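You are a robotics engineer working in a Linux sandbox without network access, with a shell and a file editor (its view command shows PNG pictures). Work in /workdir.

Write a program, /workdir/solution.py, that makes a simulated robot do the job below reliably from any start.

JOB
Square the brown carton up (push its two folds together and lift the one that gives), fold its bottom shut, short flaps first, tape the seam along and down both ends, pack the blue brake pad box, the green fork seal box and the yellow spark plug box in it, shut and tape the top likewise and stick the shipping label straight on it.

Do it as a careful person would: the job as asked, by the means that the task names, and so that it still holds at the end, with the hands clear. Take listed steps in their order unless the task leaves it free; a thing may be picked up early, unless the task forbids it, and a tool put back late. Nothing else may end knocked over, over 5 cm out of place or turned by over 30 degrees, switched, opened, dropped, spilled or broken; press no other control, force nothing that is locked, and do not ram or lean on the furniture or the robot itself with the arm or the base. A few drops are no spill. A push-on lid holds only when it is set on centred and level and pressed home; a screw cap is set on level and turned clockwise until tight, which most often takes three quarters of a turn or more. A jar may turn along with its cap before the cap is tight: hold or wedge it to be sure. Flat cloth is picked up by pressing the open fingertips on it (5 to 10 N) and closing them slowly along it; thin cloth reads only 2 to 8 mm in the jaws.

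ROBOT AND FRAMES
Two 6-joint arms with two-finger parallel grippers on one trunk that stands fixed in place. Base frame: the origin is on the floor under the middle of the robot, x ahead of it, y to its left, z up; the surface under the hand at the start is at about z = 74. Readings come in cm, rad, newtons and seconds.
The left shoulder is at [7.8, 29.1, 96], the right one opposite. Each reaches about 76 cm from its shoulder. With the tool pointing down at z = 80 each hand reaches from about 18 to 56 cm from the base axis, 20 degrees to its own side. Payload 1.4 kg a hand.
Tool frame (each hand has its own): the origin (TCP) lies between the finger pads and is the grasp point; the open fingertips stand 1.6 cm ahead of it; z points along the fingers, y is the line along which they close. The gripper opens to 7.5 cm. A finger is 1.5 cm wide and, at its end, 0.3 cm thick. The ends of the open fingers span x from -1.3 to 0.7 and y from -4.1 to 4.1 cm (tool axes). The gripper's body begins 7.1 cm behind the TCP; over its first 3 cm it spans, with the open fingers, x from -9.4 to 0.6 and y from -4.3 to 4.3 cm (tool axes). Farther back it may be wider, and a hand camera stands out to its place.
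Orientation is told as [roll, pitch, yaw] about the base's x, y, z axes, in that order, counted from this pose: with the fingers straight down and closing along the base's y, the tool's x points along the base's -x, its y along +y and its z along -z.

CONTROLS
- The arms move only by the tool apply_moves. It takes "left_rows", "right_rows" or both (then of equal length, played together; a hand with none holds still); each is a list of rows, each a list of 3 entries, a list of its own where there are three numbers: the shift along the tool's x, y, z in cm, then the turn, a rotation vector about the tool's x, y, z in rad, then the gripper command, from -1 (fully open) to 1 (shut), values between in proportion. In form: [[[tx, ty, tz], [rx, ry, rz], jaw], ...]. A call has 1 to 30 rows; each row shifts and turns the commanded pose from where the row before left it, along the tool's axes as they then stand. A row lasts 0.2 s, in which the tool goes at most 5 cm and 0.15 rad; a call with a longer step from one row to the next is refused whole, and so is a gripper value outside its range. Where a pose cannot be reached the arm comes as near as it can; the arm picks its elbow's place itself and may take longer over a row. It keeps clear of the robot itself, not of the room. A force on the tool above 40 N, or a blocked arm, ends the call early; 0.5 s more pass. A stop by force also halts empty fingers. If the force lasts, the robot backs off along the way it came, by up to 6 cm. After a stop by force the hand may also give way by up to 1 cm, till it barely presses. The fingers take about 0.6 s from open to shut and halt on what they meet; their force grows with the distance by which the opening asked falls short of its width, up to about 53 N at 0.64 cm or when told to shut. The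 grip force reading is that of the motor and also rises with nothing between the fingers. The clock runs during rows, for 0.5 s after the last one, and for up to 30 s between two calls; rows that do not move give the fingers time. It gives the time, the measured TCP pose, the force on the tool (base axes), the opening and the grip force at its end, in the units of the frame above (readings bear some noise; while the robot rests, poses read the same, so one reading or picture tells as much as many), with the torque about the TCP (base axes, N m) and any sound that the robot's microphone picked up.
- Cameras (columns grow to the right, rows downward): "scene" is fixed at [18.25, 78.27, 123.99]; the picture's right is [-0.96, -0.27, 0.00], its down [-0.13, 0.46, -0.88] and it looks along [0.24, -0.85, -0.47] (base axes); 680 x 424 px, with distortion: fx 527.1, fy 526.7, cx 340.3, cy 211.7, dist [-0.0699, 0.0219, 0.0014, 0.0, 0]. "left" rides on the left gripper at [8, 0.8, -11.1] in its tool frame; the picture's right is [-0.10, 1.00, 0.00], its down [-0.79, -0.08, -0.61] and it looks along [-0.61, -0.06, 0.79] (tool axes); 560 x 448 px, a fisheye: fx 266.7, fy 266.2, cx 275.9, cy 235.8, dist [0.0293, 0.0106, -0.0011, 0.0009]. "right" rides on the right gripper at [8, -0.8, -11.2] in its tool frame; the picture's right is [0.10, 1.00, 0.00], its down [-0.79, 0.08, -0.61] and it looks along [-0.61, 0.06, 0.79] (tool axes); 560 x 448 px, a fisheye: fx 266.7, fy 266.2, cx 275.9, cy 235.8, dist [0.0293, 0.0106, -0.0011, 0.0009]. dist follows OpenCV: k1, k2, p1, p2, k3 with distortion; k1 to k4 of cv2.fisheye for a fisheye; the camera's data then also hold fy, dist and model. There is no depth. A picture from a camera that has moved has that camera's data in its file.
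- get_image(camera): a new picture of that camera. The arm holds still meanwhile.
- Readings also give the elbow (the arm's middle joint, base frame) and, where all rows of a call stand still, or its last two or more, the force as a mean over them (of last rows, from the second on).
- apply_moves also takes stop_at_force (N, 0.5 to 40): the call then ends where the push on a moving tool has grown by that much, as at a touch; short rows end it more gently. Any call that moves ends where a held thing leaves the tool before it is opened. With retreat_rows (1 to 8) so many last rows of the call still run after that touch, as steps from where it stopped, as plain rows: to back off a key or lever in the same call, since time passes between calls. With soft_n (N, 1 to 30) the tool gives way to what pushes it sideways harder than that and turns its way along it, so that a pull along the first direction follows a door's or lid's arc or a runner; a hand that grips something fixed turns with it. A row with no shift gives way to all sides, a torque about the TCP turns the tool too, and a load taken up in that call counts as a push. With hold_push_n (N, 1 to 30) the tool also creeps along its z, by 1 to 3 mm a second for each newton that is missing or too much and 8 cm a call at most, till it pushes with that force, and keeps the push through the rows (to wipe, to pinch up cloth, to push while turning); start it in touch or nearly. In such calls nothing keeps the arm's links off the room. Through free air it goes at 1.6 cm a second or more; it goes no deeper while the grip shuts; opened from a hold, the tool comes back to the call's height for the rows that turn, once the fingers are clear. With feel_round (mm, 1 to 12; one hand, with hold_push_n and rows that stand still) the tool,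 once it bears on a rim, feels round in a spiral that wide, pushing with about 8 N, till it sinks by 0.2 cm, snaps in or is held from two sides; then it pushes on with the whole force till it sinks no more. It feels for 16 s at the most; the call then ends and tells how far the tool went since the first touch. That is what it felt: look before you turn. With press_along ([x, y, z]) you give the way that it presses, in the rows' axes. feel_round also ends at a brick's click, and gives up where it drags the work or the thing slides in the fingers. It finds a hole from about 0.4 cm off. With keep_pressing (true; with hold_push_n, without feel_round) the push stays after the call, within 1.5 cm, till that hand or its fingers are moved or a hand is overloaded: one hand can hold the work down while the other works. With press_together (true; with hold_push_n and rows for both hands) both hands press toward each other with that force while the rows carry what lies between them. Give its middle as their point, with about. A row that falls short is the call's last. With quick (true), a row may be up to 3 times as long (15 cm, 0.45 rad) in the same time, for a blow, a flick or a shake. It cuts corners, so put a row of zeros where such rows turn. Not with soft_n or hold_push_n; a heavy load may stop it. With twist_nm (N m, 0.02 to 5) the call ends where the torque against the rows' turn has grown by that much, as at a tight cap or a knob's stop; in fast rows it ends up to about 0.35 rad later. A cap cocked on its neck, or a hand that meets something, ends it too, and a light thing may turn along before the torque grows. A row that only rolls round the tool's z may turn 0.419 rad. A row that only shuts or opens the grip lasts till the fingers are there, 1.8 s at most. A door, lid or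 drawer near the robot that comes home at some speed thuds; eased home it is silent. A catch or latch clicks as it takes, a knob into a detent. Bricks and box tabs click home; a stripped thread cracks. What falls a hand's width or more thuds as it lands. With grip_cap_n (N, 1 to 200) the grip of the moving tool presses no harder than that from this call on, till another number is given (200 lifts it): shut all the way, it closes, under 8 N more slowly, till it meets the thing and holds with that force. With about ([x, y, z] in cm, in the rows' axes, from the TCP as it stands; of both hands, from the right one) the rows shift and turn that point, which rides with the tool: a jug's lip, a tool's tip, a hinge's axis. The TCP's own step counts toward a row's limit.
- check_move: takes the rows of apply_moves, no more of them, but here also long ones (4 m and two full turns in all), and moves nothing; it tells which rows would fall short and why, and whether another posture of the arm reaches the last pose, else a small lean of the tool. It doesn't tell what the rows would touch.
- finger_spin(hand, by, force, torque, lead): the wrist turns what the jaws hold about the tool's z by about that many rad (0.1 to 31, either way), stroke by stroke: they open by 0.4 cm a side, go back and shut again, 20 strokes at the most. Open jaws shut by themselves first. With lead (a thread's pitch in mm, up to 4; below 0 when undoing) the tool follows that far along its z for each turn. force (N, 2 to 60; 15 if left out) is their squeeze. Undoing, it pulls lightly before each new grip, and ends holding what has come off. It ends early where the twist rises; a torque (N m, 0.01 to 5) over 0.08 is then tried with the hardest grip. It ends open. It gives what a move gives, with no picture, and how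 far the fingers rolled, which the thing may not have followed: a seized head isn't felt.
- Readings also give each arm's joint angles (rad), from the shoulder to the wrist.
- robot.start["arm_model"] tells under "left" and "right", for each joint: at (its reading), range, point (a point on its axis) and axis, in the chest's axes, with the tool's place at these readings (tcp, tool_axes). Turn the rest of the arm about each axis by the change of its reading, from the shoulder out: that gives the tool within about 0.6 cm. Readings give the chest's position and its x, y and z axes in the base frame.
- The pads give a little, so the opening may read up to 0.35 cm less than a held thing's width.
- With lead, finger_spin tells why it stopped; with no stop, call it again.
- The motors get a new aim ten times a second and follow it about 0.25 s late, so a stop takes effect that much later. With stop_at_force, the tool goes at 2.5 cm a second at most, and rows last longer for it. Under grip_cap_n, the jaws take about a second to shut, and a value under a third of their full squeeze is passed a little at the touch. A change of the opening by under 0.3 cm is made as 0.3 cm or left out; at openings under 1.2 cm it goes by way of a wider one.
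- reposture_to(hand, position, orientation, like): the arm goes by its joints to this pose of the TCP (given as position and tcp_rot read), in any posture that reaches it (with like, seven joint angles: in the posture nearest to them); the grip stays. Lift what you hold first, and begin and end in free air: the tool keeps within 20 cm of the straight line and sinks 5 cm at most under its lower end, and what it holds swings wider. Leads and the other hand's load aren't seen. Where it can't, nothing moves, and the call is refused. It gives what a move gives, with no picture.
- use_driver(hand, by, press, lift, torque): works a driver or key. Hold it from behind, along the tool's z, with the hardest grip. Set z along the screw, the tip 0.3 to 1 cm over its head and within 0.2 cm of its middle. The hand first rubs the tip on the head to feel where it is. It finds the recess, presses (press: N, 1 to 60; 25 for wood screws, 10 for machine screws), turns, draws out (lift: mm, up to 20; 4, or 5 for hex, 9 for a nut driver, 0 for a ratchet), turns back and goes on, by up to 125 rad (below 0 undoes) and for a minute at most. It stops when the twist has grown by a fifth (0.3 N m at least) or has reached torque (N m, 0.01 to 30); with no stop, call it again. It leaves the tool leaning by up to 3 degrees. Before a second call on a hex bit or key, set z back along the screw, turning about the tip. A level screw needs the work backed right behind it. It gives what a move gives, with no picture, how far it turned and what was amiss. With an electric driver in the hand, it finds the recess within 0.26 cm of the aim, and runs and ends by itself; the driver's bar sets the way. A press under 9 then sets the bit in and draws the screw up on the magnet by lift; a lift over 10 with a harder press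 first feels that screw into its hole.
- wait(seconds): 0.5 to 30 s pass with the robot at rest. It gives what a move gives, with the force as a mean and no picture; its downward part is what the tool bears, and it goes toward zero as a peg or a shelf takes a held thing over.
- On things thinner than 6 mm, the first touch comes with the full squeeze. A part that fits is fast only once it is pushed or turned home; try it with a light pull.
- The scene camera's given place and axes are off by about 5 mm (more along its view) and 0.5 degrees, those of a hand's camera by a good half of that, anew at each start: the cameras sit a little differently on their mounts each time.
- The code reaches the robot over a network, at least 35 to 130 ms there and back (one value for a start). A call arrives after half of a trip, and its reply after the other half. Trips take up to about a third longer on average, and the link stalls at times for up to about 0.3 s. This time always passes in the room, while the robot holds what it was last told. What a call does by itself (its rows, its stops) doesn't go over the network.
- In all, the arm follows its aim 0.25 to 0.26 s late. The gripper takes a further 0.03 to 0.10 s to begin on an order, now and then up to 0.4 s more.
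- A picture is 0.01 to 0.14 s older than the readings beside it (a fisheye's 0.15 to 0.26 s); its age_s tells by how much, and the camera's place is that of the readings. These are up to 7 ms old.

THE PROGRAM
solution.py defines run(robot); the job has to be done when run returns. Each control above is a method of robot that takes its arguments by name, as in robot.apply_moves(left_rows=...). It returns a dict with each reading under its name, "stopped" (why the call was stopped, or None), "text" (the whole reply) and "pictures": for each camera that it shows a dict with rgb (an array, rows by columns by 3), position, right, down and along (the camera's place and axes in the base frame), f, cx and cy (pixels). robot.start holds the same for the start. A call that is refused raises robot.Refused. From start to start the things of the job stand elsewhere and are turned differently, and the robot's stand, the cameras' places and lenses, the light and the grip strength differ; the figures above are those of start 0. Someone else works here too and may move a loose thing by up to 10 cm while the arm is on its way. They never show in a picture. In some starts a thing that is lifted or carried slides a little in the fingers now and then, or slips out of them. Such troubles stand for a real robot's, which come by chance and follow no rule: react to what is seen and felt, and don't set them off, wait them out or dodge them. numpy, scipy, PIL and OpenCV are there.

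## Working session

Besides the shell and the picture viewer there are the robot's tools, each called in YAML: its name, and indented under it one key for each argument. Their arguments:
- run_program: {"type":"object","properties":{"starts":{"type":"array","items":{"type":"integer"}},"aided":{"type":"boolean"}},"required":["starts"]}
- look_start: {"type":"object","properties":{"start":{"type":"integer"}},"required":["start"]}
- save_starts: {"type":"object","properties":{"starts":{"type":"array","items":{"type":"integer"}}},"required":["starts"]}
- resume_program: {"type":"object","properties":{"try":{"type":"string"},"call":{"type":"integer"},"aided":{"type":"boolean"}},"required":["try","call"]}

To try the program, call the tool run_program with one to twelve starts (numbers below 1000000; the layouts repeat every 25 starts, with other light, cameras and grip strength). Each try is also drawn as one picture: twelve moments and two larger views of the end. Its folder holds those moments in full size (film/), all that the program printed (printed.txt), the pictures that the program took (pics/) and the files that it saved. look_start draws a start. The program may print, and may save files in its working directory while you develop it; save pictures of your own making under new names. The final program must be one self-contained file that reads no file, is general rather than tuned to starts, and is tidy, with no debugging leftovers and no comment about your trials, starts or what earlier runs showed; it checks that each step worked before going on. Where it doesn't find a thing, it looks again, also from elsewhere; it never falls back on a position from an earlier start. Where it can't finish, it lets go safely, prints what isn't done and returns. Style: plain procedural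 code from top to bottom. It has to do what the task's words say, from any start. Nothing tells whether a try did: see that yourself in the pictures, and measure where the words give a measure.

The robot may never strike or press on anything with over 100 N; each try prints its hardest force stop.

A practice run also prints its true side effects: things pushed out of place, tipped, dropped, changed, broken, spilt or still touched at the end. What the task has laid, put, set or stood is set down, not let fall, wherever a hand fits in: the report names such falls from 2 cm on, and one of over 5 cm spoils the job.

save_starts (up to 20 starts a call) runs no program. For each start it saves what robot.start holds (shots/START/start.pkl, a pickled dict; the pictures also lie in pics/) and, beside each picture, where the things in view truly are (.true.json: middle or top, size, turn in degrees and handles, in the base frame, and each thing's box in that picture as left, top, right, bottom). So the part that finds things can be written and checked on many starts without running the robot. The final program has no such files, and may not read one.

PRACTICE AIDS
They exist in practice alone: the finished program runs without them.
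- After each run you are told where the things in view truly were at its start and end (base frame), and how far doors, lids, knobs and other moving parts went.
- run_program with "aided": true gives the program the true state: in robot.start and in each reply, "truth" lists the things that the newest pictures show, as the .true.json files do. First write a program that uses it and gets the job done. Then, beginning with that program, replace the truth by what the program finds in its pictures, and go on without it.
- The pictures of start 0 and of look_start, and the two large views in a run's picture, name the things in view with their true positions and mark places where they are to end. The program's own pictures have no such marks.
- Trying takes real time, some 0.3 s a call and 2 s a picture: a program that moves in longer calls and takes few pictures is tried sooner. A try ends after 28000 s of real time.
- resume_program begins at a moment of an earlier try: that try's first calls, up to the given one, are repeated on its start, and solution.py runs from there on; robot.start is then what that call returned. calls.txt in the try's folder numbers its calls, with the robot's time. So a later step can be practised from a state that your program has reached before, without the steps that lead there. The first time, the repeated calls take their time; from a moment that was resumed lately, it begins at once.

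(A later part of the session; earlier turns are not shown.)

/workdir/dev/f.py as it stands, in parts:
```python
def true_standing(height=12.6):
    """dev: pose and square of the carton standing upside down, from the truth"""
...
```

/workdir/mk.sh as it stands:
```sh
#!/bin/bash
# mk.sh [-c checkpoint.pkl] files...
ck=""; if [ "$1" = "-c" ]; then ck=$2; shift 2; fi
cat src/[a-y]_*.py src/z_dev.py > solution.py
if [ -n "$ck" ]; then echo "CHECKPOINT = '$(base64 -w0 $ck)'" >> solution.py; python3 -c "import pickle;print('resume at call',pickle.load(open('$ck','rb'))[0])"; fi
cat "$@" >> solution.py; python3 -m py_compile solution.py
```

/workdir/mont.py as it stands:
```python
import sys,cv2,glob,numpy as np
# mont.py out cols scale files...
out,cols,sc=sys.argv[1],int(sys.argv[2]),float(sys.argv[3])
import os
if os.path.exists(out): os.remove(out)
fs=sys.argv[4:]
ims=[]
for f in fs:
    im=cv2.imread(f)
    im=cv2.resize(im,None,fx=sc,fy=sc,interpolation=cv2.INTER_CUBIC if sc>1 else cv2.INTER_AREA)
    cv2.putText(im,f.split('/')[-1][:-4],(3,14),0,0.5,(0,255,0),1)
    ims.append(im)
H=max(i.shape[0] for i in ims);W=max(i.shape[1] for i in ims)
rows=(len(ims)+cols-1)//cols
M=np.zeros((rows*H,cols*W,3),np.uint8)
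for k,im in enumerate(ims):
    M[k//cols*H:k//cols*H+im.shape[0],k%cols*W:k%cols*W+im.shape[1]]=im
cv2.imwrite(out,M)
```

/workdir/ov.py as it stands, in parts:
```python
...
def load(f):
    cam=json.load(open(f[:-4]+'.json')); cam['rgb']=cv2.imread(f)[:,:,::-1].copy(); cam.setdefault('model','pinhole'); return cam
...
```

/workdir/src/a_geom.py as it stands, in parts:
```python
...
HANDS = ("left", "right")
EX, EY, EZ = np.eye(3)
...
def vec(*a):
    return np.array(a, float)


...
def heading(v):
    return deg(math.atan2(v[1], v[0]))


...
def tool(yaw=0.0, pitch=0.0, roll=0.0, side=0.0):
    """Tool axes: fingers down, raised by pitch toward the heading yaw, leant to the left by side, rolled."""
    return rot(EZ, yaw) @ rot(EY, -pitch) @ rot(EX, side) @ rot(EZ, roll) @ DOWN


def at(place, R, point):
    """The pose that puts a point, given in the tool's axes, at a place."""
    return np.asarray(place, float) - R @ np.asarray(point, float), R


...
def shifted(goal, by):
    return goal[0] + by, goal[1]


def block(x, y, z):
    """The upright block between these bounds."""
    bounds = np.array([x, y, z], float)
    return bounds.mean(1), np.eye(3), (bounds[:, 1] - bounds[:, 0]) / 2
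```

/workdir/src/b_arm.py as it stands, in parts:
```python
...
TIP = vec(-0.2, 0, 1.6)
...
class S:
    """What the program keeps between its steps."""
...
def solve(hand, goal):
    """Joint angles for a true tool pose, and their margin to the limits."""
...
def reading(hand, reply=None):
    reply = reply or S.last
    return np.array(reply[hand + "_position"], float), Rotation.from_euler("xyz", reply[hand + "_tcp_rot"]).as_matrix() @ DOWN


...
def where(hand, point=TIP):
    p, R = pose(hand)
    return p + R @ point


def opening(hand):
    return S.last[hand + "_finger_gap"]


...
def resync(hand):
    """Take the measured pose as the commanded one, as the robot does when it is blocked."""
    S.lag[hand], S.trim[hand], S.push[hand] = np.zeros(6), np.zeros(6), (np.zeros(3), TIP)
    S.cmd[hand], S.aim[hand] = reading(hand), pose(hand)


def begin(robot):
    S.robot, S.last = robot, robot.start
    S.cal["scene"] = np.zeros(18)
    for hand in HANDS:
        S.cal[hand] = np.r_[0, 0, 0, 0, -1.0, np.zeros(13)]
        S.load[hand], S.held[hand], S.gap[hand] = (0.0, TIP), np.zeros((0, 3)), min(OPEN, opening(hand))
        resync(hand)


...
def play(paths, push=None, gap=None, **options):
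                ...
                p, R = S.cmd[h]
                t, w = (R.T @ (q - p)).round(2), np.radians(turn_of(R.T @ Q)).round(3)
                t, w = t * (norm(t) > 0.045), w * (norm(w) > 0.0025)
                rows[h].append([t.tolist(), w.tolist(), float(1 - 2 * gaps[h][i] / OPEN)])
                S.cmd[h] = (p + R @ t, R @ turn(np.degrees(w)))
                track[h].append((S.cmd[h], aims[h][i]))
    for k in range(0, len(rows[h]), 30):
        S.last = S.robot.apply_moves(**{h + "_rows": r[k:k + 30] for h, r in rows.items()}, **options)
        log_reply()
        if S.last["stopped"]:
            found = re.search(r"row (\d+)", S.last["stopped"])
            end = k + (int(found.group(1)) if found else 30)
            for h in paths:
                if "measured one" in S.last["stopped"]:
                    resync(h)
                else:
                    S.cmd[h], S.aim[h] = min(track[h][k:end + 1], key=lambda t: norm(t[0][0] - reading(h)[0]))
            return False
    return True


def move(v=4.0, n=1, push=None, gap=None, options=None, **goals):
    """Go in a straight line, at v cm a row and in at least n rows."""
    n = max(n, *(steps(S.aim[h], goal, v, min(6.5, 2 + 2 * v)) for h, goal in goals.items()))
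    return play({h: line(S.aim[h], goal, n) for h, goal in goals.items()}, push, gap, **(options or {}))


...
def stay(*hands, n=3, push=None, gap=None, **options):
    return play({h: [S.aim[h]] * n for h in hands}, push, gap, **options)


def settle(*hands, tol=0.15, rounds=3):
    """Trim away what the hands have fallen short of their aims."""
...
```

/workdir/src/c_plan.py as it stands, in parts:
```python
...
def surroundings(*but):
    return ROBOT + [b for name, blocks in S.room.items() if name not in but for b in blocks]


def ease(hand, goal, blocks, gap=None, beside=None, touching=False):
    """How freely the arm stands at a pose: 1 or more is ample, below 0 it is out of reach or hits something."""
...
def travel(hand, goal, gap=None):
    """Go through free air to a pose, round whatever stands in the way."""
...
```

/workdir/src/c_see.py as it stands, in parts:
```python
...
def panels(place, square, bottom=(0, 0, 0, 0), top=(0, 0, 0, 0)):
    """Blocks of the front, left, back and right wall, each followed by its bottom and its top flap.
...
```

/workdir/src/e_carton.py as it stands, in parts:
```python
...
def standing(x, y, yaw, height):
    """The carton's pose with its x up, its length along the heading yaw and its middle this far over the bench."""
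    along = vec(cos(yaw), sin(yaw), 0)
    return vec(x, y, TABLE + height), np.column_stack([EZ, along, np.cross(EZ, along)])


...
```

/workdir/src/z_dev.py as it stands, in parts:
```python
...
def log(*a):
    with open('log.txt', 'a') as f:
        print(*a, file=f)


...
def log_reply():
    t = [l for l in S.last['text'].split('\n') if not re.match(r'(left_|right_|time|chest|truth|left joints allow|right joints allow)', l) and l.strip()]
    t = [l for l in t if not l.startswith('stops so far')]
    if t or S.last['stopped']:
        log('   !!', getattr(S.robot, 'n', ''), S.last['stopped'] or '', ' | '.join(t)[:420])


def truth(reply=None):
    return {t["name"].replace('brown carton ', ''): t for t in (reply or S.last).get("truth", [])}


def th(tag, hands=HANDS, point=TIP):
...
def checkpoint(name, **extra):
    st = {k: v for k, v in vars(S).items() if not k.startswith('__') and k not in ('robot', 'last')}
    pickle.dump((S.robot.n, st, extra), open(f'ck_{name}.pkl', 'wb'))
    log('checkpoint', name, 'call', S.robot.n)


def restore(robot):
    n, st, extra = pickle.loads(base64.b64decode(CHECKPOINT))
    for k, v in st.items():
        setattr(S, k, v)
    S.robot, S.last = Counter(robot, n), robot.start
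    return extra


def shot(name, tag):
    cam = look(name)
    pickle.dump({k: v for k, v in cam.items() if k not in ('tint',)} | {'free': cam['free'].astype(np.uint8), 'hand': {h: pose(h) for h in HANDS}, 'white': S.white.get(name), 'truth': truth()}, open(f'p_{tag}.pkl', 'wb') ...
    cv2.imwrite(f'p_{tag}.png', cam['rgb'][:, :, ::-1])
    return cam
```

```bash
cd /workdir; grep -n "" runs/062_start1/calls.txt | sed -n 286,300p | cut -c1-160; cat src/c_see.py src/d_cal.py
```

```text
286:286 646.1 s apply_moves
287:287 647.9 s apply_moves
288:288 650.0 s apply_moves
289:289 650.9 s apply_moves
290:290 651.6 s reposture_to
291:291 652.4 s reposture_to
292:292 653.5 s reposture_to
293:293 655.4 s reposture_to
294:294 655.4 s check_move
295:295 655.5 s check_move
296:296 655.5 s check_move
297:297 655.6 s check_move
298:298 655.6 s check_move
299:299 655.7 s check_move
300:300 655.8 s check_move


# ---------------------------------------------------------------- seeing

TABLE = 74.0
CARD = vec(0.19, -0.29)     # the carton's colour: logs of red and of blue over green, beside the bench's


def project(cam, points):
    c = (np.atleast_2d(points) - cam["position"]) @ cam["axes"]
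    k = cam["dist"]
    if cam["fisheye"]:
        r = np.hypot(c[:, 0], c[:, 1]) + 1e-9
        t = np.arctan2(r, c[:, 2])
        g = np.minimum(t * (1 + k[0] * t**2 + k[1] * t**4 + k[2] * t**6 + k[3] * t**8), 4) / r
        x, y = c[:, 0] * g, c[:, 1] * g
    else:
        a, b = (c[:, :2] / np.maximum(c[:, 2:], 1.0)).T
        r2 = np.minimum(a * a + b * b, 1.5)
        g = 1 + k[0] * r2 + k[1] * r2**2 + k[4] * r2**3
        x, y = a * g + 2 * k[2] * a * b + k[3] * (r2 + 2 * a * a), b * g + k[2] * (r2 + 2 * b * b) + 2 * k[3] * a * b
    return np.column_stack([cam["f"] * x + cam["cx"], cam["fy"] * y + cam["cy"]])


def rays(cam, px):
    px = np.atleast_2d(np.asarray(px, float))
    x, y = (px[:, 0] - cam["cx"]) / cam["f"], (px[:, 1] - cam["cy"]) / cam["fy"]
    k = cam["dist"]
    if cam["fisheye"]:
        t = r = np.hypot(x, y) + 1e-9
        for _ in range(8):
            t = r / (1 + k[0] * t**2 + k[1] * t**4 + k[2] * t**6 + k[3] * t**8)
        c = np.column_stack([np.sin(t) * x / r, np.sin(t) * y / r, np.cos(t)])
    else:
        a, b = x, y
        for _ in range(8):
            r2 = a * a + b * b
            g = 1 + k[0] * r2 + k[1] * r2**2 + k[4] * r2**3
            a, b = (x - 2 * k[2] * a * b - k[3] * (r2 + 2 * a * a)) / g, (y - k[2] * (r2 + 2 * b * b) - 2 * k[3] * a * b) / g
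        c = unit(np.column_stack([a, b, np.ones_like(a)]))
    return c @ cam["axes"].T


def sample(image, px):
    """The image's values at pixels (any shape by 2); 0 outside it."""
    flat = np.asarray(px, np.float32).reshape(-1, 2)
    rows = np.resize(flat, (len(flat) // 1000 + 1, 1000, 2))
    return cv2.remap(image, rows, None, cv2.INTER_LINEAR).reshape(-1, *image.shape[2:])[:len(flat)].reshape(px.shape[:-1] + image.shape[2:])


def placed(cam, cal, goal=None):
    """The picture with its camera where a calibration puts it (or where it would be with the tool at goal)."""
    p, R = goal or (calibrated(cam["name"], cam["joints"], cal) if cam["name"] in HANDS else (np.zeros(3), np.eye(3)))
    return dict(cam, position=p + R @ (cam["mount"][0] + cal[12:15]), axes=R @ turn(cal[15:18]) @ cam["mount"][1])


def develop(name, picture):
    """A picture with its camera's true place, its colours beside the bench's, and where the robot does not hide the room."""
    axes = Rotation.from_matrix(np.column_stack([picture[k] for k in ("right", "down", "along")])).as_matrix()
    p, R = reading(name) if name in HANDS else (np.zeros(3), np.eye(3))
    cam = dict(picture, name=name, fisheye=picture.get("model") == "fisheye", mount=(R.T @ (picture["position"] - p), R.T @ axes),
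               joints=joints(name) if name in HANDS else None)
    cam = placed(cam, S.cal[name])
    rgb = picture["rgb"].astype(np.float32)
    free = np.ones(rgb.shape[:2], np.uint8)
    for hand in HANDS:
        own = hand == name
        parts = hand_parts(pose(hand), opening(hand))
        for part in parts[:4] if own else parts + arm_parts(hand):
            dense = (part[:, None] + (part[None] - part[:, None]) * np.linspace(0, 0.5, 4)[:, None, None, None]).reshape(-1, 3)
            dense = dense[unit(dense - cam["position"]) @ cam["axes"][:, 2] > 0.1]
            if len(dense):
                cv2.fillConvexPoly(free, cv2.convexHull(project(cam, dense).clip(-3000, 3000).astype(np.int32)), 0)
    if cam["fisheye"]:
        v, u = np.indices(free.shape)
        free[np.hypot(u - cam["cx"], v - cam["cy"]) > 1.13 * cam["f"]] = 0
    cam["free"] = cv2.erode(free, np.ones((5, 5), np.uint8), borderValue=0).astype(np.float32)
    tint = np.log((rgb[..., [0, 2]] + 10) / (rgb[..., [1]] + 10))
    grey = (rgb[..., 1] > 110) & (rgb.max(2) < 252) & (norm(tint - (0.03, -0.07), axis=2) < 0.17) & (free > 0)
    if grey.sum() > 2000:
        S.white[name] = np.median(tint[grey], axis=0)
    cam["tint"] = tint - S.white.get(name, np.zeros(2, np.float32))
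    return cam


def look(name):
    return develop(name, S.robot.get_image(camera=name)["pictures"][name])


def likeness(cam, colour):
    """1 where the picture has this colour, falling to 0 at the bench's grey and as far off in any other way."""
    d = cam["tint"] - np.float32(colour)
    way = unit(colour).astype(np.float32)
    return np.clip(1 - np.hypot(d @ way, 1.5 * (d @ (way[::-1] * np.float32((1, -1))))) / norm(colour), 0, 0.8).astype(np.float32) / 0.8


def edge_samples(blocks, step):
    """Points on the blocks' edges: block number, place in half sizes, and the axis that the edge runs along."""
    out = []
    for k, (_, _, s) in enumerate(blocks):
        for i in np.flatnonzero(s > 0.6):
            for t in np.linspace(-1, 1, int(2 * s[i] / step) + 3)[1:-1]:
                out += [(k, *np.roll((t, a, b), i), i) for a in (-1, 1) for b in (-1, 1)]
    out = np.array(out)
    return out[:, 0].astype(int), out[:, 1:4], out[:, 4].astype(int)


def edge_points(blocks, samples):
    k, u, i = samples
    c, A, s = (np.array(part) for part in zip(*blocks))
    return c[k] + np.einsum("nij,nj->ni", A[k], u * s[k]), A[k, :, i]


def outline(cam, blocks, points, tangents, hiding=()):
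    """Which edge points lie on the blocks' visible outline, with their pixels and outward normals."""
    px = project(cam, points)
    n = unit((project(cam, points + 0.05 * tangents) - px)[:, ::-1] * (1, -1) + 1e-9)
    toward = points - cam["position"]
    i = np.flatnonzero((sample(cam["free"], px) > 0.9) & (unit(toward) @ cam["axes"][:, 2] > 0.2)
                       & (depth(cam["position"], unit(toward), hiding) > norm(toward, axis=1)))
    hit = [np.isfinite(depth(cam["position"], rays(cam, px[i] + k * n[i]), blocks)) for k in (-2.5, -0.08, 0.08, 2.5)]
    way = 1 * (hit[0] & hit[1] & ~hit[2] & ~hit[3]) - 1 * (~hit[0] & ~hit[1] & hit[2] & hit[3])
    i, way = i[way != 0], way[way != 0]
    return i, px[i], n[i] * way[:, None]


def find_steps(cam, field, px, n, reach):
    """How far along the normals the field falls most, and by how much."""
    s = np.arange(-reach - 3, reach + 3.01, 0.5)
    spots = px[:, None] + s[None, :, None] * n[:, None]
    along = (n[:, ::-1] * (1, -1))[:, None]
    profile = sum(sample(field, spots + k * along) for k in (-1, 0, 1)) / 3
    fall = cv2.filter2D(profile, -1, np.float32([[1, 2, 3, 3, 2, 0, -2, -3, -3, -2, -1]]) / 11) * (sample(cam["free"], spots) > 0.9)
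    fall, s = fall[:, 5:-5], s[5:-5]
    k = (fall * (1 - 0.3 * (s / reach) ** 2))[:, 1:-1].argmax(1) + 1
    a, b, c = (fall[np.arange(len(k)), k + d] for d in (-1, 0, 1))
    return s[k] + 0.5 * np.clip((c - a) / (2 * np.maximum(2 * b - a - c, 1e-6)), -1, 1), b


def fit(build, x, prior, spread, fields, reaches=(12, 12, 7, 4, 3, 3), step=1.2, hiding=()):
    """Fit build(x) = (blocks, pictures) to the outlines in the fields. Gives x, and each picture's share of outline met."""
    x, spread = np.array(x, float), np.asarray(spread, float)
    samples = edge_samples(build(x)[0], step)
    for reach in reaches:
        blocks, cams = build(x)
        points, tangents = edge_points(blocks, samples)
        found, shares = [], []
        for cam, field in zip(cams, fields):
            i, px, n = outline(cam, blocks, points, tangents, hiding)
            off, height = find_steps(cam, field, px, n, reach) if len(i) else (np.zeros(0), np.zeros(0))
            good = height > 0.25
            found.append((i[good], px[good], n[good], off[good]))
            shares.append(np.sum(good & (np.abs(off) < 1.6)) / max(len(i), 12))
        slopes = []
        for d in np.diag(spread * 1e-3):
            blocks, cams = build(x + d)
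            points = edge_points(blocks, samples)[0]
            slopes.append(np.concatenate([((project(cam, points[i]) - px) * n).sum(1) for cam, (i, px, n, _) in zip(cams, found)]) / 1e-3)
        J, off = np.array(slopes).T, np.concatenate([f[3] for f in found])
        dx, scale = np.zeros(len(x)), max(0.8, reach / 3)
        for _ in range(4):
            w = 1 / (1 + ((off - J @ dx) / scale) ** 2) ** 2 / scale**2
            dx = np.linalg.solve(J.T @ (w[:, None] * J) + np.eye(len(x)), J.T @ (w * off) + (prior - x) / spread)
        x = x + dx * spread
    return x, np.array(shares)


def plan_view(cams, fields, z, box=(15, 85, -85, 50), cell=0.5):
    """The fields seen from above on a level plane: the grid's x and y, their mean and where anything was seen."""
    X, Y = np.meshgrid(np.arange(*box[:2], cell), np.arange(*box[2:], cell), indexing="ij")
    points = np.column_stack([X.ravel(), Y.ravel(), np.full(X.size, z)])
    total, seen = np.zeros(X.size), np.zeros(X.size)
    for cam, field in zip(cams, fields):
        px = project(cam, points)
        w = sample(cam["free"], px) * (unit(points - cam["position"]) @ cam["axes"][:, 2] > 0.2)
        total, seen = total + w * sample(field, px), seen + w
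    return X, Y, (total / np.maximum(seen, 1e-3)).reshape(X.shape), seen.reshape(X.shape) > 0.5


def best_rectangle(view, size, yaws, rim=2.0):
    """Middle, heading and score (1: perfect) of the rectangle that is most like the field inside and least round it."""
    X, Y, value, seen = view
    cell, evidence = X[1, 0] - X[0, 0], np.where(seen, 2 * value - 1, 0).astype(np.float32)
    r = int((norm(size) / 2 + rim) / cell) + 1
    u, v = np.mgrid[-r:r + 1, -r:r + 1] * cell
    best = (-np.inf,)
    for yaw in yaws:
        out = np.maximum(np.abs(u * cos(yaw) + v * sin(yaw)) - size[0] / 2, np.abs(v * cos(yaw) - u * sin(yaw)) - size[1] / 2)
        kernel = 1.0 * (out < 0) - 1.0 * ((out > 0) & (out < rim))
        score = cv2.filter2D(evidence, -1, np.float32(kernel / np.abs(kernel).sum()), borderType=cv2.BORDER_CONSTANT)
        k = np.unravel_index(score.argmax(), score.shape)
        best = max(best, (score[k], X[k], Y[k], yaw))
    return vec(*best[1:]), best[0]


# ---------------------------------------------------------------- the carton

LONG, WIDE, BOARD, FLAP = 22.0, 15.0, 0.35, 7.5


def panels(place, square, bottom=(0, 0, 0, 0), top=(0, 0, 0, 0)):
    """Blocks of the front, left, back and right wall, each followed by its bottom and its top flap.
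    The carton's x runs from its bottom to its top, its y along the front wall, its z toward the back wall."""
    lean = WIDE * vec(0, -cos(square), sin(square))
    a, b = (LONG * EY - lean) / 2, (-LONG * EY - lean) / 2
    ring, out = [b, a, a + lean, b + lean, b], []
    for i in range(4):
        along = unit(ring[i + 1] - ring[i])
        inward = vec(0, -along[2], along[1])
        middle = (ring[i] + ring[i + 1] - BOARD * inward) / 2
        half, hinge = (WIDE / 2, 4.7) if i % 2 else (LONG / 2, 5.1)
        out.append((middle, np.column_stack([EX, along, inward]), vec(hinge, half, BOARD / 2)))
        for end, angle in ((-1, bottom[i]), (1, top[i])):
            u, n = end * EX * cos(angle) + inward * sin(angle), end * inward * cos(angle) - EX * sin(angle)
            out.append((middle + end * hinge * EX + u * FLAP / 2, np.column_stack([u, along, n]), vec(FLAP / 2, half - 0.3, BOARD / 2)))
    return [(place[0] + place[1] @ c, place[1] @ A, s) for c, A, s in out]


def lying(x, y, yaw, square):
    """The carton's pose when it lies on its front wall, whose middle is at x, y."""
    R = rot(EZ, yaw)
    return vec(x, y, TABLE + BOARD) + R @ vec(0, -cos(square), sin(square)) * WIDE / 2, R


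# ---------------------------------------------------------------- calibration

PARK = {"left": (vec(27, 36, 100), tool(15, 15)), "right": (vec(27, -44, 100), tool(-25, 15))}
ARM_SPREAD = np.r_[[0.8] * 3, [0.3] * 3, [2.5] * 6, [0.25] * 3, [0.35] * 3]


def spot_flat_carton(cams):
    """x, y and heading of the flat carton's front wall, roughly."""
    view = plan_view(cams, [likeness(cam, CARD) for cam in cams], TABLE + 0.8)
    (x, y, yaw), score = best_rectangle(view, (25, 37), range(-40, 41, 4))
    log("flat carton", x, y, yaw, round(float(score), 2))
    return vec(x - 7.5 * sin(yaw), y + 7.5 * cos(yaw), yaw) if score > 0.3 else None


def survey_poses(hand, cam, flat, count):
    """Tool poses, as unlike each other as can be, from which the hand's camera sees the whole flat carton."""
    rng = np.random.default_rng(0)
    middle, R = lying(*flat, 2)
    rim = middle + np.array([(a * 12.6, b * 18.5, 0) for a in (-1, 0, 1) for b in (-1, -0.5, 0, 0.5, 1) if max(abs(a), abs(b)) == 1]) @ R.T
    options = []
    for _ in range(2500):
        goal = (vec(rng.uniform(26, middle[0] + 10), middle[1] + rng.uniform(-22, 22), rng.uniform(89, 103)),
                tool(rng.uniform(-60, 45) if hand == "left" else rng.uniform(-45, 60), rng.uniform(-10, 50), rng.uniform(-70, 70), rng.uniform(-40, 40)))
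        q, margin = solve(hand, goal)
        if margin > 0.2 and q[2] < 2.4 and sample(cam["free"], project(placed(cam, S.cal[hand], goal), rim)).mean() > 0.8:
            options.append((q * (2, 2, 2, 1, 1, 0.6), goal))
    if len(options) < count:
        raise Trouble("the carton cannot be seen from within reach")
    chosen = [0]
    while len(chosen) < count:
        chosen.append(int(np.argmax([min(norm(q - options[k][0]) for k in chosen) for q, _ in options])))
    order, q = [], solve(hand, S.aim[hand])[0] * (2, 2, 2, 1, 1, 0.6)
    while chosen:
        k = min(chosen, key=lambda k: norm(options[k][0] - q))
        chosen.remove(k)
        q = options[k][0]
        order.append(options[k][1])
    return order


def fit_cameras(cams, flat):
    """Fit the carton's place and the errors of the cameras and of the arms that bear them. Gives the place and the shares met."""
    names = sorted({cam["name"] for cam in cams})
    fields = [likeness(cam, CARD) for cam in cams]
    free = {name: np.arange(12 * (name == "scene"), 18) for name in names}
    ends = np.cumsum([3] + [len(free[name]) for name in names])

    def cal(x, name):
        full, k = np.zeros(18), names.index(name)
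        full[free[name]] = x[ends[k]:ends[k + 1]]
        return full

    def build(x):
        return panels(lying(*x[:3], 2), 2), [placed(cam, cal(x, cam["name"])) for cam in cams]

    prior = np.concatenate([flat] + [np.zeros(6) if name == "scene" else np.r_[0, 0, 0, 0, -1.0, np.zeros(13)] for name in names])
    spread = np.concatenate([(5, 5, 5)] + [np.full(6, 0.55) if name == "scene" else ARM_SPREAD for name in names])
    x = np.concatenate([flat] + [S.cal[name][free[name]] for name in names])
    x, shares = fit(build, x, prior, spread, fields, (40, 40, 25, 15, 8, 5, 3, 3), step=1.5)
    log("calibration", x[:3], shares)
    return x[:3], {name: cal(x, name) for name in names}, shares


def calibrate():
    """Learn where the hands truly are from views of the flat carton. Gives the carton's place."""
    first = [develop(name, S.last["pictures"][name]) for name in HANDS]
    flat = spot_flat_carton(first + [develop("scene", S.last["pictures"]["scene"])])
    for attempt in range(3):
        swing(**PARK)
        if flat is None or attempt:
            flat = spot_flat_carton([look(name) for name in S.cal])
        if flat is None:
            continue
        cams = [look("scene")]
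        for hand, cam in zip(HANDS, first):
            for goal in survey_poses(hand, cam, flat, 10):
                swing(**{hand: goal})
                stay(hand)
                cams.append(look(hand))
            swing(**{hand: PARK[hand]})
        flat, cal, shares = fit_cameras(cams, flat)
        if np.sum(shares[1:] < 0.6) <= 1:
            for name in cal:
                q = solve(name, S.aim[name])[0] if name in HANDS else None
                S.cal[name] = cal[name]
                if name in HANDS:
                    S.aim[name] = calibrated(name, q, cal[name])
            return flat
    raise Trouble("the flat carton was not found")
```

```bash
cd /workdir; python3 - <<'E'
import re
s=open('src/b_arm.py').read()
s=s.replace('''        log_reply()
        if S.last["stopped"]:
''','''        log_reply()
        if "out of reach" in S.last["text"]:
            for h in paths:
                regain(h)
            return False
        if S.last["stopped"]:
''')
s=s.replace('''def begin(robot):''','''def regain(hand):
    """Make the commanded pose known again after the arm has fallen short of it."""
    try:
        place, R = reading(hand)
        S.last = S.robot.reposture_to(hand=hand, position=S.last[hand + "_position"], orientation=S.last[hand + "_tcp_rot"])
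        resync(hand)
        S.cmd[hand] = place, R
    except S.robot.Refused:
        resync(hand)


def begin(robot):''')
open('src/b_arm.py','w').write(s)
E
python3 - <<'E'
import pickle,numpy as np
from scipy.spatial.transform import Rotation
exec(''.join(open('/workdir/src/'+f).read() for f in ['a_geom.py','b_arm.py']))
n,st,ex=pickle.load(open('/workdir/ck_lab0.pkl','rb'))
PARK = {"left": (vec(27, 36, 100), tool(15, 15)), "right": (vec(27, -44, 100), tool(-25, 15))}
for h in HANDS:
    st['cmd'][h]=PARK[h]; st['aim'][h]=PARK[h]; st['lag'][h]=np.zeros(6); st['trim'][h]=np.zeros(6); st['push'][h]=(np.zeros(3),TIP); st['load'][h]=(0.0,TIP); st['held'][h]=np.zeros((0,3)); st['gap'][h]=7.5
print(st['room'].keys(), st['cal'])
pickle.dump((293,st,ex),open('/workdir/ck_lab1.pkl','wb'))
E
cat > dev/e29.py <<'E'

def lab(tag, hands=HANDS):
    th(tag, hands)
    for k, t in truth().items():
        if 'label' in k and 'feeder' not in k: log('     ', {a: b for a, b in t.items() if a not in ('box', 'name')})

def run(robot):
    restore(robot)
    stay('left', 'right'); lab('start')
    log(list(truth()))
    place, sq = true_standing(5.3); log(place[0], sq)
    S.room['carton'] = panels(place, 90, (90,) * 4, (90,) * 4)
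    S.room['feeder'] = [block((56.2, 68.5), (6.5, 18.5), (74, 81.5))]
    edge = vec(54.0, 12.5, 81.5)
    def pose_at(x, back=0.0):
        R = tool(0, x[0], roll)
        return at(edge + (1.4 - back) * EX, R, TIP)
    for roll in (90, -90):
        log(roll, [ease('left', pose_at([p]), surroundings('feeder'), 2.5) for p in (60, 70, 80, 90)], solve('left', pose_at([80])))
    roll = -90
    travel('right', (vec(45, -8, 100), tool(45, 35))); 
    travel('left', pose_at([80], 5), 3.0); settle('left'); lab('before'); shot('left', 'a_l'); shot('right', 'a_r'); shot('scene', 'a_s')
    move(v=1, left=pose_at([80])); settle('left'); lab('at'); shot('left', 'b_l'); shot('right', 'b_r')
    stay('left', n=6, gap=dict(left=0), grip_cap_n=200); stay('left'); lab('shut'); shot('left', 'c_l'); shot('right', 'c_r')
    checkpoint('lab2')
    for k in range(1, 6):
        move(v=0.5, left=shifted(pose_at([80], 2.5 * k), 0.3 * k * EZ)); lab('out%d' % k, ['left'])
        if k in (2, 5): shot('right', 'd%d_r' % k); shot('left', 'd%d_l' % k); shot('scene', 'd%d_s' % k)
    move(v=1, left=shifted(S.aim['left'], 6 * EZ)); lab('up'); shot('right', 'e_r'); shot('scene', 'e_s'); shot('left', 'e_l')
    checkpoint('lab3')
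E
./mk.sh -c ck_lab1.pkl dev/f.py dev/e29.py; cat dry.py | head -60
```

```text
dict_keys(['table', 'card', 'tray', 'feeder', 'carton', 'gun']) {'scene': array([ 0.        ,  0.        ,  0.        ,  0.        ,  0.        ,
        0.        ,  0.        ,  0.        ,  0.        ,  0.        ,
        0.        ,  0.        ,  0.13421334,  0.26553772, -0.11509445,
        0.168186  ,  0.14017121, -0.11628105]), 'left': array([-0.17040971, -0.45796446, -0.32123609, -0.02219716, -1.01380678,
        0.00439747, -0.31178108,  0.09478205,  0.05750509, -0.65931242,
       -1.0123343 ,  1.76903536, -0.24888603,  0.16686989, -0.25953508,
        0.09473423, -0.28951449, -0.11570516]), 'right': array([-0.14826168, -0.11531828, -0.01404342,  0.16202248, -0.83815492,
        0.00454529,  0.21514227,  0.04547635,  0.4347641 , -0.49308662,
        1.02685446, -3.16754314, -0.110086  , -0.02723367,  0.1767804 ,
       -0.22837898, -0.49429842, -0.04563907])}
resume at call 293
"""dry.py [start]: run solution.py on an ideal kinematic stand-in, to catch typos and reach errors"""
import sys, pickle, json, runpy, os, base64, numpy as np, traceback
from scipy.spatial.transform import Rotation
os.makedirs('/tmp/dry', exist_ok=True)
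G = {}
exec(compile(open('/workdir/solution.py').read(), '/workdir/solution.py', 'exec'), G)
class Robot:
    class Refused(Exception): pass
    def __init__(s, k):
        s.start = pickle.load(open(f'/workdir/shots/{k % 25}/start.pkl', 'rb'))
        T = {}
        for c in ('scene', 'left', 'right'):
            for t in json.load(open(f'/workdir/shots/{k % 25}/pics/000_{c}.true.json'))['things']: T[t['name']] = t
        s.start['truth'] = list(T.values())
        s.r = {k: v for k, v in s.start.items() if k != 'pictures'}
        s.P = {h: G['reading'](h, s.r) for h in ('left', 'right')}
        s.P0 = dict(s.P)
        if 'CHECKPOINT' in G:
            s.P = dict(pickle.loads(base64.b64decode(G['CHECKPOINT']))[1]['cmd'])
            for h in s.P: s.put(h); s.start.update(s.r)
        s.n = 0
    def put(s, h):
        p, R = s.P[h]
        s.r[h + '_position'], s.r[h + '_tcp_rot'] = p, Rotation.from_matrix(R @ G['DOWN']).as_euler('xyz')
    def apply_moves(s, left_rows=None, right_rows=None, **k):
        s.n += 1
        for h, rows in (('left', left_rows), ('right', right_rows)):
            if rows is None: continue
            assert 1 <= len(rows) <= 30
            p, R = s.P[h]
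            for t, w, j in rows:
                assert np.linalg.norm(t) <= 5 and np.linalg.norm(w) <= 0.15 and -1 <= j <= 1, (t, w, j)
                p, R = p + R @ np.array(t), R @ Rotation.from_rotvec(w).as_matrix()
            s.P[h] = p, R; s.put(h)
            s.r[h + '_finger_gap'] = (1 - j) * 3.75
        s.r['time'] += 0.5 + 0.2 * len(left_rows or right_rows)
        s.r['text'] = ''
        return dict(s.r)
    def wait(s, seconds): return dict(s.r)
    def get_image(s, camera):
        return dict(pictures={camera: s.start['pictures'][camera]})
def fake_calibrate():
    G['swing'](**G['PARK']); T = G['truth'](); c = T.get('brown carton') or T['left top flap']
    return np.array([*c['centre'][:2], 0.0]) - (0 if 'size' in c else np.array([8.5, 3.5, 0]))
G['calibrate'] = fake_calibrate
_pose = G['pose']
G['pose'] = lambda h: G['S'].aim.get(h) or _pose(h)
os.chdir('/tmp/dry')
for k in (sys.argv[1:] or ['0']):
    if os.path.exists('log.txt'): os.remove('log.txt')
    r = Robot(int(k)); G['S'].aim.clear()
    try:
        G['run'](r); print(k, 'dry ok', r.n, 'calls', round(r.r['time']), 's')
    except Exception as e:
        tb = traceback.extract_tb(e.__traceback__)
        print(k, 'FAIL', repr(e), [(t.lineno, t.line[:130]) for t in (tb[1:3] + tb[-1:])])
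        os.system('grep -A3 REACH log.txt | cut -c1-250')
```

resume_program:
  try: "062_start1"
  call: 293
  aided: true

```text
start 1: the program crashed; ended at 687 s after 26 calls; force stops 0; side effects: pc gun on the floor; pc label is still touched; picture: runs/063_start1/film.png
truly, at the start (base frame, cm): brown carton middle [48.0, -12.0, 74.2], turned -90.0 degrees; blue brake pad box middle [46.6, 25.2, 75.8], turned -9.0 degrees; brown carton inside top [43.5, -12.0, 81.8], turned -90.0 degrees; green fork seal box middle [43.9, 10.5, 75.7], turned -10.0 degrees; yellow spark plug box middle [45.8, 17.7, 75.7], turned -8.0 degrees; shipping label middle [59.9, 13.0, 81.5], turned -90.0 degrees; brown carton left bottom flap middle [39.5, -8.5, 74.8], turned to 0.0 degrees (shut 90.0, open 0.0); brown carton front bottom flap middle [39.1, -12.0, 74.2], turned to 0.0 degrees (shut 90.0, open 0.0); brown carton left wall middle [48.0, -8.5, 74.8], turned to 2.0 degrees (shut 90.0, open 0.0); brown carton back bottom flap middle [39.1, -27.0, 75.1], turned to 0.0 degrees (shut 90.0, open 0.0); brown carton right bottom flap middle [39.5, -30.5, 74.4], turned to -0.0 degrees (shut 90.0, open 0.0); brown carton back wall middle [48.0, -27.0, 75.1], turned to 178.0 degrees (shut 90.0, open 0.0); brown carton left top flap middle [56.5, -8.5, 74.8], turned to 0.0 degrees (shut 90.0, open 0.0); brown carton front top flap middle [56.9, -12.0, 74.2], turned to 0.0 degrees (shut 90.0, open 0.0); brown carton right wall middle [48.0, -30.5, 74.4], turned to 2.0 degrees (shut 90.0, open 0.0); brown carton back top flap middle [56.9, -27.0, 75.1], turned to 0.0 degrees (shut 90.0, open 0.0)
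truly, at the end (base frame, cm): brown carton middle [36.4, -19.6, 86.6], turned -66.0 degrees; blue brake pad box middle [46.6, 25.2, 75.8], turned -9.0 degrees; brown carton inside top [43.4, -16.5, 91.1], turned -66.0 degrees; green fork seal box middle [43.9, 10.5, 75.7], turned -10.0 degrees; yellow spark plug box middle [45.8, 17.7, 75.7], turned -8.0 degrees; shipping label middle [49.1, 13.2, 80.5], turned -91.0 degrees; orange spares tray middle [45.4, 17.8, 74.7], turned -99.0 degrees; brown carton left bottom flap middle [40.5, -9.6, 91.2], turned to 92.4 degrees (shut 90.0, open 0.0); brown carton back bottom flap middle [46.9, -14.6, 91.7], turned to 90.4 degrees (shut 90.0, open 0.0); brown carton front bottom flap middle [39.9, -18.0, 91.7], turned to 90.5 degrees (shut 90.0, open 0.0); brown carton left wall middle [38.9, -6.1, 86.6], turned to 91.2 degrees (shut 90.0, open 0.0); brown carton back wall middle [50.4, -13.1, 86.6], turned to 88.8 degrees (shut 90.0, open 0.0); brown carton right bottom flap middle [46.3, -23.1, 91.0], turned to 94.8 degrees (shut 90.0, open 0.0); label feeder middle [62.5, 13.0, 77.7], turned -90.0 degrees; brown carton left top flap middle [38.9, -6.2, 78.2], turned to 1.5 degrees (shut 90.0, open 0.0); brown carton right wall middle [47.9, -26.6, 86.6], turned to 91.2 degrees (shut 90.0, open 0.0)
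truly, parts that move: brown carton left bottom flap turns from 90 (shut) to 0 (open) degrees: 0 at the start, 0 to 92.4 on the way, 92.4 at the end; brown carton front bottom flap turns from 90 (shut) to 0 (open) degrees: 0 at the start, 0 to 90.5 on the way, 90.5 at the end; brown carton left wall turns from 90 (shut) to 0 (open) degrees: 2 at the start, 2 to 91.2 on the way, 91.2 at the end; brown carton back bottom flap turns from 90 (shut) to 0 (open) degrees: 0 at the start, 0 to 90.4 on the way, 90.4 at the end; brown carton right bottom flap turns from 90 (shut) to 0 (open) degrees: -0 at the start, -0 to 94.8 on the way, 94.8 at the end; brown carton back wall turns from 90 (shut) to 0 (open) degrees: 178 at the start, 88.8 to 178 on the way, 88.8 at the end; brown carton left top flap turns from 90 (shut) to 0 (open) degrees: 0 at the start, 0 to 1.5 on the way, 1.5 at the end; brown carton front top flap turns from 90 (shut) to 0 (open) degrees: 0 at the start, 0 to 0.9 on the way, 0.9 at the end
Traceback (most recent call last):
  File "solution.py", line 1214, in run
    move(v=0.5, left=shifted(pose_at([80], 2.5 * k), 0.3 * k * EZ)); lab('out%d' % k, ['left'])
    ~~~~^^^^^^^^^^^^^^^^^^^^^^^^^^^^^^^^^^^^^^^^^^^^^^^^^^^^^^^^^^^
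  File "solution.py", line 363, in move
    return play({h: line(S.aim[h], goal, n) for h, goal in goals.items()}, push, gap, **(options or {}))
  File "solution.py", line 328, in play
    cmds = {h: commands(h, aims[h], push.get(h)) for h in paths}
               ~~~~~~~~^^^^^^^^^^^^^^^^^^^^^^^^^
  File "solution.py", line 306, in commands
    raise Trouble(f"a place is out of the {hand} hand's reach")
<run_path>.Trouble: a place is out of the left hand's reach
```

```bash
cd /workdir; cat runs/063_start1/log.txt | cut -c1-330; cd runs/063_start1; python3 ../../mont.py /tmp/m.png 3 0.9 p_a_l.png p_a_r.png p_c_l.png p_c_r.png p_d2_l.png p_d2_r.png
```

```text
start  #294 [36.4, -19.6, 86.6] -66.0 90 bb=90 fb=90 lb=92 rb=95 ft=1 lw=91 L[27.6 35.8 98.4] e[ 0.1 -0.3 -0.1] F[-3 -1 -2] g7.5 R[ 27.5 -44.7  98.2] e[-0.  -0.4 -0.3] F[ 0  0 -2] g7.5
      {'centre': [59.9, 13.0, 81.5], 'size': [7.6, 11.4, 0.0], 'yaw': -90.0, 'tilt': 0, 'foot_top_z': [81.4, 81.6]}
['brown carton', 'blue brake pad box', 'inside', 'green fork seal box', 'yellow spark plug box', 'shipping label', 'right bottom flap', 'front bottom flap', 'right wall', 'front top flap', 'right top flap', 'back bottom flap', 'orange spares tray', 'left bottom flap', 'back wall', 'left wall']
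[ 43.15 -16.84  79.3 ] 88.8
90 [np.float64(1.202770113825289), np.float64(1.4406861312502806), np.float64(0.09216826030542234), np.float64(-3.8318555467301665)] (array([ 0.39,  0.97,  2.3 , -1.47,  1.97,  1.62]), np.float64(0.050277017267192914))
-90 [np.float64(1.5), np.float64(1.5), np.float64(0.2974407094447071), np.float64(-2.261556760625597)] (array([ 0.6 ,  0.99,  2.12, -1.3 ,  2.17, -1.47]), np.float64(0.2215611645317268))
before #300 [36.4, -19.6, 86.6] -66.0 90 bb=90 fb=90 lb=92 rb=95 bt=1 lt=2 lw=91 L[50.6 12.6 81.6] e[0.2 0.1 0.1] F[-1  0 -2] g3.1 R[45.6 -7.  98.9] e[-0.2  0.2  0.1] F[-4 -2 -2] g7.5
      {'centre': [59.9, 13.0, 81.5], 'size': [7.6, 11.4, 0.0], 'yaw': -90.0, 'tilt': 0, 'foot_top_z': [81.4, 81.6]}
at     #306 [36.4, -19.6, 86.6] -66.0 90 bb=90 fb=90 lb=92 rb=95 lt=2 lw=91 L[55.5 12.5 81.4] e[ 0.1 -0.  -0.1] F[ 0  1 -1] g3.1 R[45.7 -7.  98.9] e[-0.1  0.2  0.1] F[-3  0 -1] g7.5
      {'centre': [59.9, 13.0, 81.5], 'size': [7.6, 11.4, 0.0], 'yaw': -90.0, 'tilt': 0, 'foot_top_z': [81.4, 81.6]}
shut   #310 [36.4, -19.6, 86.6] -66.0 90 bb=90 fb=90 lb=92 rb=95 bt=1 lt=2 lw=91 L[55.5 12.5 81.6] e[ 0.1 -0.   0.1] F[-1  0  0] g0.0 R[45.7 -7.  98.9] e[-0.1  0.3  0.1] F[-3 -1 -1] g7.5
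      {'centre': [59.9, 13.0, 81.8], 'size': [7.6, 11.4, 0.0], 'yaw': -90.0, 'tilt': 0, 'foot_top_z': [81.5, 82.2]}
checkpoint lab2 call 312
out1   #313 [36.4, -19.6, 86.6] -66.0 90 bb=90 fb=90 lb=92 rb=95 bt=1 lt=2 lw=91 L[52.7 12.7 81.1] e[-0.2  0.2 -0.7] F[ 2  0 -1] g0.0
      {'centre': [56.9, 13.2, 82.3], 'size': [7.6, 11.4, 0.0], 'yaw': -90.0, 'tilt': 24, 'foot_top_z': [80.8, 83.8]}
out2   #314 [36.4, -19.6, 86.6] -66.0 90 bb=90 fb=90 lb=92 rb=95 bt=1 lt=2 lw=91 L[50.6 12.6 81.9] e[ 0.2  0.1 -0.2] F[ 4 -1 -2] g0.0
      {'centre': [55.0, 13.2, 82.0], 'size': [7.6, 11.4, 0.0], 'yaw': -90.0, 'tilt': 2, 'foot_top_z': [81.5, 82.4]}
out3   #318 [36.4, -19.6, 86.6] -66.0 90 bb=90 fb=90 lb=92 rb=95 lt=2 lw=91 L[47.7 12.6 82. ] e[-0.2  0.1 -0.4] F[ 2  0 -3] g0.0
      {'centre': [52.1, 13.2, 81.9], 'size': [7.6, 11.4, 0.0], 'yaw': -90.0, 'tilt': 4, 'foot_top_z': [81.4, 82.5]}
out4   #319 [36.4, -19.6, 86.6] -66.0 90 bb=90 fb=90 lb=92 rb=95 lt=2 lw=91 L[45.2 12.6 82.3] e[-0.2  0.1 -0.4] F[ 1 -1 -4] g0.0
      {'centre': [49.1, 13.2, 80.6], 'size': [7.6, 11.4, 0.0], 'yaw': -91.0, 'tilt': 27, 'foot_top_z': [78.3, 82.8]}
REACH left ((array([ 0.85,  0.85,  2.55, -1.53,  2.41, -1.39]), np.float64(-0.008838758590484996)), (array([41.32, 12.7 , 83.28]), array([[-0.  ,  0.17,  0.98],
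       [ 1.  ,  0.  ,  0.  ],
       [-0.  ,  0.98, -0.17]])))
```

View /tmp/m.png

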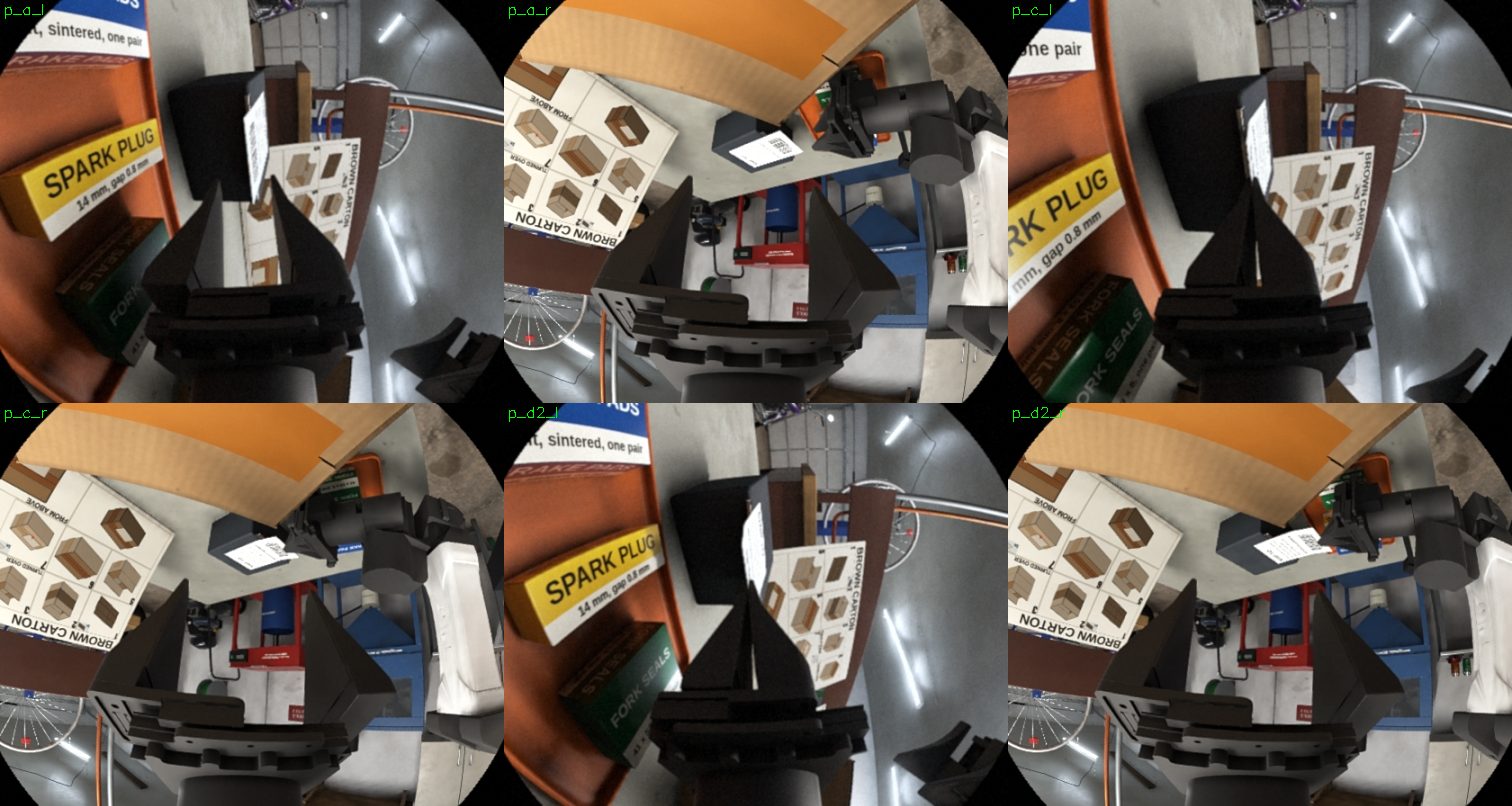

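```bash
cd /workdir; cp runs/063_start1/ck_lab2.pkl .; cat > dev/e30.py <<'E'

def lab(tag, hands=HANDS):
    log(f'{tag:7s}#{S.robot.n}', *[f"{h[0].upper()}{where(h).round(1)} F{np.round(S.last[h + '_contact_force']).astype(int)} g{opening(h):.1f}" for h in hands],
        *[f"{np.array(t['centre']) - (0.2, 0.5, 0)} yaw {t['yaw']} tilt {t['tilt']} {t['foot_top_z']} { {k: v for k, v in t.items() if k not in ('name', 'centre', 'yaw', 'tilt', 'foot_top_z', 'box', 'size')} }" for k, t in truth().items() if k == 'shipping label'], truth().get('brown carton', {}).get('centre'))

def run(robot):
    restore(robot)
    place = standing(43.15, -16.84, 114, 12.6)
    S.room['carton'] = panels(place, 90, (0,) * 4, (90,) * 4)
    g = S.aim['left']
    for k, (b, u) in enumerate(((1, 1), (2.5, 3), (4, 6), (4, 10), (4, 16))):
        move(v=0.7, left=shifted(g, vec(-b, 0, u))); lab('lift%d' % k, ['left'])
    along, far = place[1][:, 1], np.cross(place[1][:, 1], EZ)
    top = place[0] + 5.3 * EZ - 2.8 * far
    log('target', top)
    def pose_at(high, back, pitch=70):
        return at(top + along * (5.7 - 1.4 + back) + high * EZ, tool(heading(-along), pitch, -90), TIP)
    travel('right', (vec(50, -38, 104), tool(30, 50, -50)))
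    travel('left', pose_at(9, -2)); settle('left'); lab('over', ['left']); shot('right', 'a_r'); shot('left', 'a_l'); shot('scene', 'a_s')
    checkpoint('lab3')
    for high in (6, 5, 4, 3, 2, 1, 0.5):
        move(v=0.5, left=pose_at(high, math.sqrt(9.9**2 - high**2) - 10)); lab('h%.1f' % high, ['left'])
    shot('right', 'b_r'); shot('left', 'b_l'); shot('scene', 'b_s')
    checkpoint('lab4')
    stay('left', gap=dict(left=1.2)); lab('open', ['left']); shot('left', 'c_l')
    for back in (0.7, 1.5, 3, 5):
        move(v=0.3, left=pose_at(0.9 + 0.2 * back, back)); lab('b%.1f' % back, ['left'])
    shot('right', 'd_r'); shot('left', 'd_l')
E
./mk.sh -c ck_lab2.pkl dev/f.py dev/e30.py; python3 dry.py 1
```

```text
resume at call 312
1 dry ok 19 calls 30 s
```

resume_program:
  try: "063_start1"
  call: 312
  aided: true

```text
start 1: the program ran to its end; ended at 714 s after 30 calls; force stops 0; side effects: pc gun on the floor; pc label is still touched; picture: runs/064_start1/film.png
truly, at the start (base frame, cm): brown carton middle [48.0, -12.0, 74.2], turned -90.0 degrees; blue brake pad box middle [46.6, 25.2, 75.8], turned -9.0 degrees; brown carton inside top [43.5, -12.0, 81.8], turned -90.0 degrees; green fork seal box middle [43.9, 10.5, 75.7], turned -10.0 degrees; yellow spark plug box middle [45.8, 17.7, 75.7], turned -8.0 degrees; shipping label middle [59.9, 13.0, 81.5], turned -90.0 degrees; brown carton left bottom flap middle [39.5, -8.5, 74.8], turned to 0.0 degrees (shut 90.0, open 0.0); brown carton front bottom flap middle [39.1, -12.0, 74.2], turned to 0.0 degrees (shut 90.0, open 0.0); brown carton left wall middle [48.0, -8.5, 74.8], turned to 2.0 degrees (shut 90.0, open 0.0); brown carton back bottom flap middle [39.1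, -27.0, 75.1], turned to 0.0 degrees (shut 90.0, open 0.0); brown carton right bottom flap middle [39.5, -30.5, 74.4], turned to -0.0 degrees (shut 90.0, open 0.0); brown carton back wall middle [48.0, -27.0, 75.1], turned to 178.0 degrees (shut 90.0, open 0.0); brown carton left top flap middle [56.5, -8.5, 74.8], turned to 0.0 degrees (shut 90.0, open 0.0); brown carton front top flap middle [56.9, -12.0, 74.2], turned to 0.0 degrees (shut 90.0, open 0.0); brown carton right wall middle [48.0, -30.5, 74.4], turned to 2.0 degrees (shut 90.0, open 0.0); brown carton back top flap middle [56.9, -27.0, 75.1], turned to 0.0 degrees (shut 90.0, open 0.0)
truly, at the end (base frame, cm): brown carton middle [33.0, -14.4, 86.6], turned -77.0 degrees; brown carton inside top [40.5, -12.7, 91.1], turned -77.0 degrees; shipping label middle [37.3, -13.3, 92.8], turned -167.0 degrees; brown carton left bottom flap middle [38.8, -5.3, 91.2], turned to 91.9 degrees (shut 90.0, open 0.0); brown carton front bottom flap middle [36.7, -13.6, 91.7], turned to 90.5 degrees (shut 90.0, open 0.0); brown carton back bottom flap middle [44.2, -11.4, 91.7], turned to 90.3 degrees (shut 90.0, open 0.0); brown carton left wall middle [37.8, -1.6, 86.6], turned to 91.2 degrees (shut 90.0, open 0.0); brown carton right bottom flap middle [42.1, -19.7, 91.0], turned to 94.6 degrees (shut 90.0, open 0.0); brown carton back wall middle [47.9, -10.6, 86.6], turned to 88.8 degrees (shut 90.0, open 0.0); brown carton left top flap middle [37.9, -1.7, 78.2], turned to 1.4 degrees (shut 90.0, open 0.0); brown carton front top flap middle [33.1, -14.4, 77.8], turned to 0.9 degrees (shut 90.0, open 0.0); brown carton right wall middle [43.1, -23.4, 86.6], turned to 91.2 degrees (shut 90.0, open 0.0); brown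 carton back top flap middle [47.8, -10.6, 77.8], turned to 1.1 degrees (shut 90.0, open 0.0); brown carton right top flap middle [43.0, -23.4, 78.2], turned to -0.0 degrees (shut 90.0, open 0.0); label feeder middle [62.5, 13.0, 77.7], turned -90.0 degrees; carton leaflet middle [83.0, -18.1, 87.3], turned -100.0 degrees
truly, parts that move: brown carton left bottom flap turns from 90 (shut) to 0 (open) degrees: 0 at the start, 0 to 92.4 on the way, 91.9 at the end; brown carton front bottom flap turns from 90 (shut) to 0 (open) degrees: 0 at the start, 0 to 90.5 on the way, 90.5 at the end; brown carton left wall turns from 90 (shut) to 0 (open) degrees: 2 at the start, 2 to 91.2 on the way, 91.2 at the end; brown carton back bottom flap turns from 90 (shut) to 0 (open) degrees: 0 at the start, 0 to 90.4 on the way, 90.3 at the end; brown carton right bottom flap turns from 90 (shut) to 0 (open) degrees: -0 at the start, -0 to 94.8 on the way, 94.6 at the end; brown carton back wall turns from 90 (shut) to 0 (open) degrees: 178 at the start, 88.8 to 178 on the way, 88.8 at the end; brown carton left top flap turns from 90 (shut) to 0 (open) degrees: 0 at the start, 0 to 1.5 on the way, 1.4 at the end; brown carton front top flap turns from 90 (shut) to 0 (open) degrees: 0 at the start, 0 to 0.9 on the way, 0.9 at the end
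```

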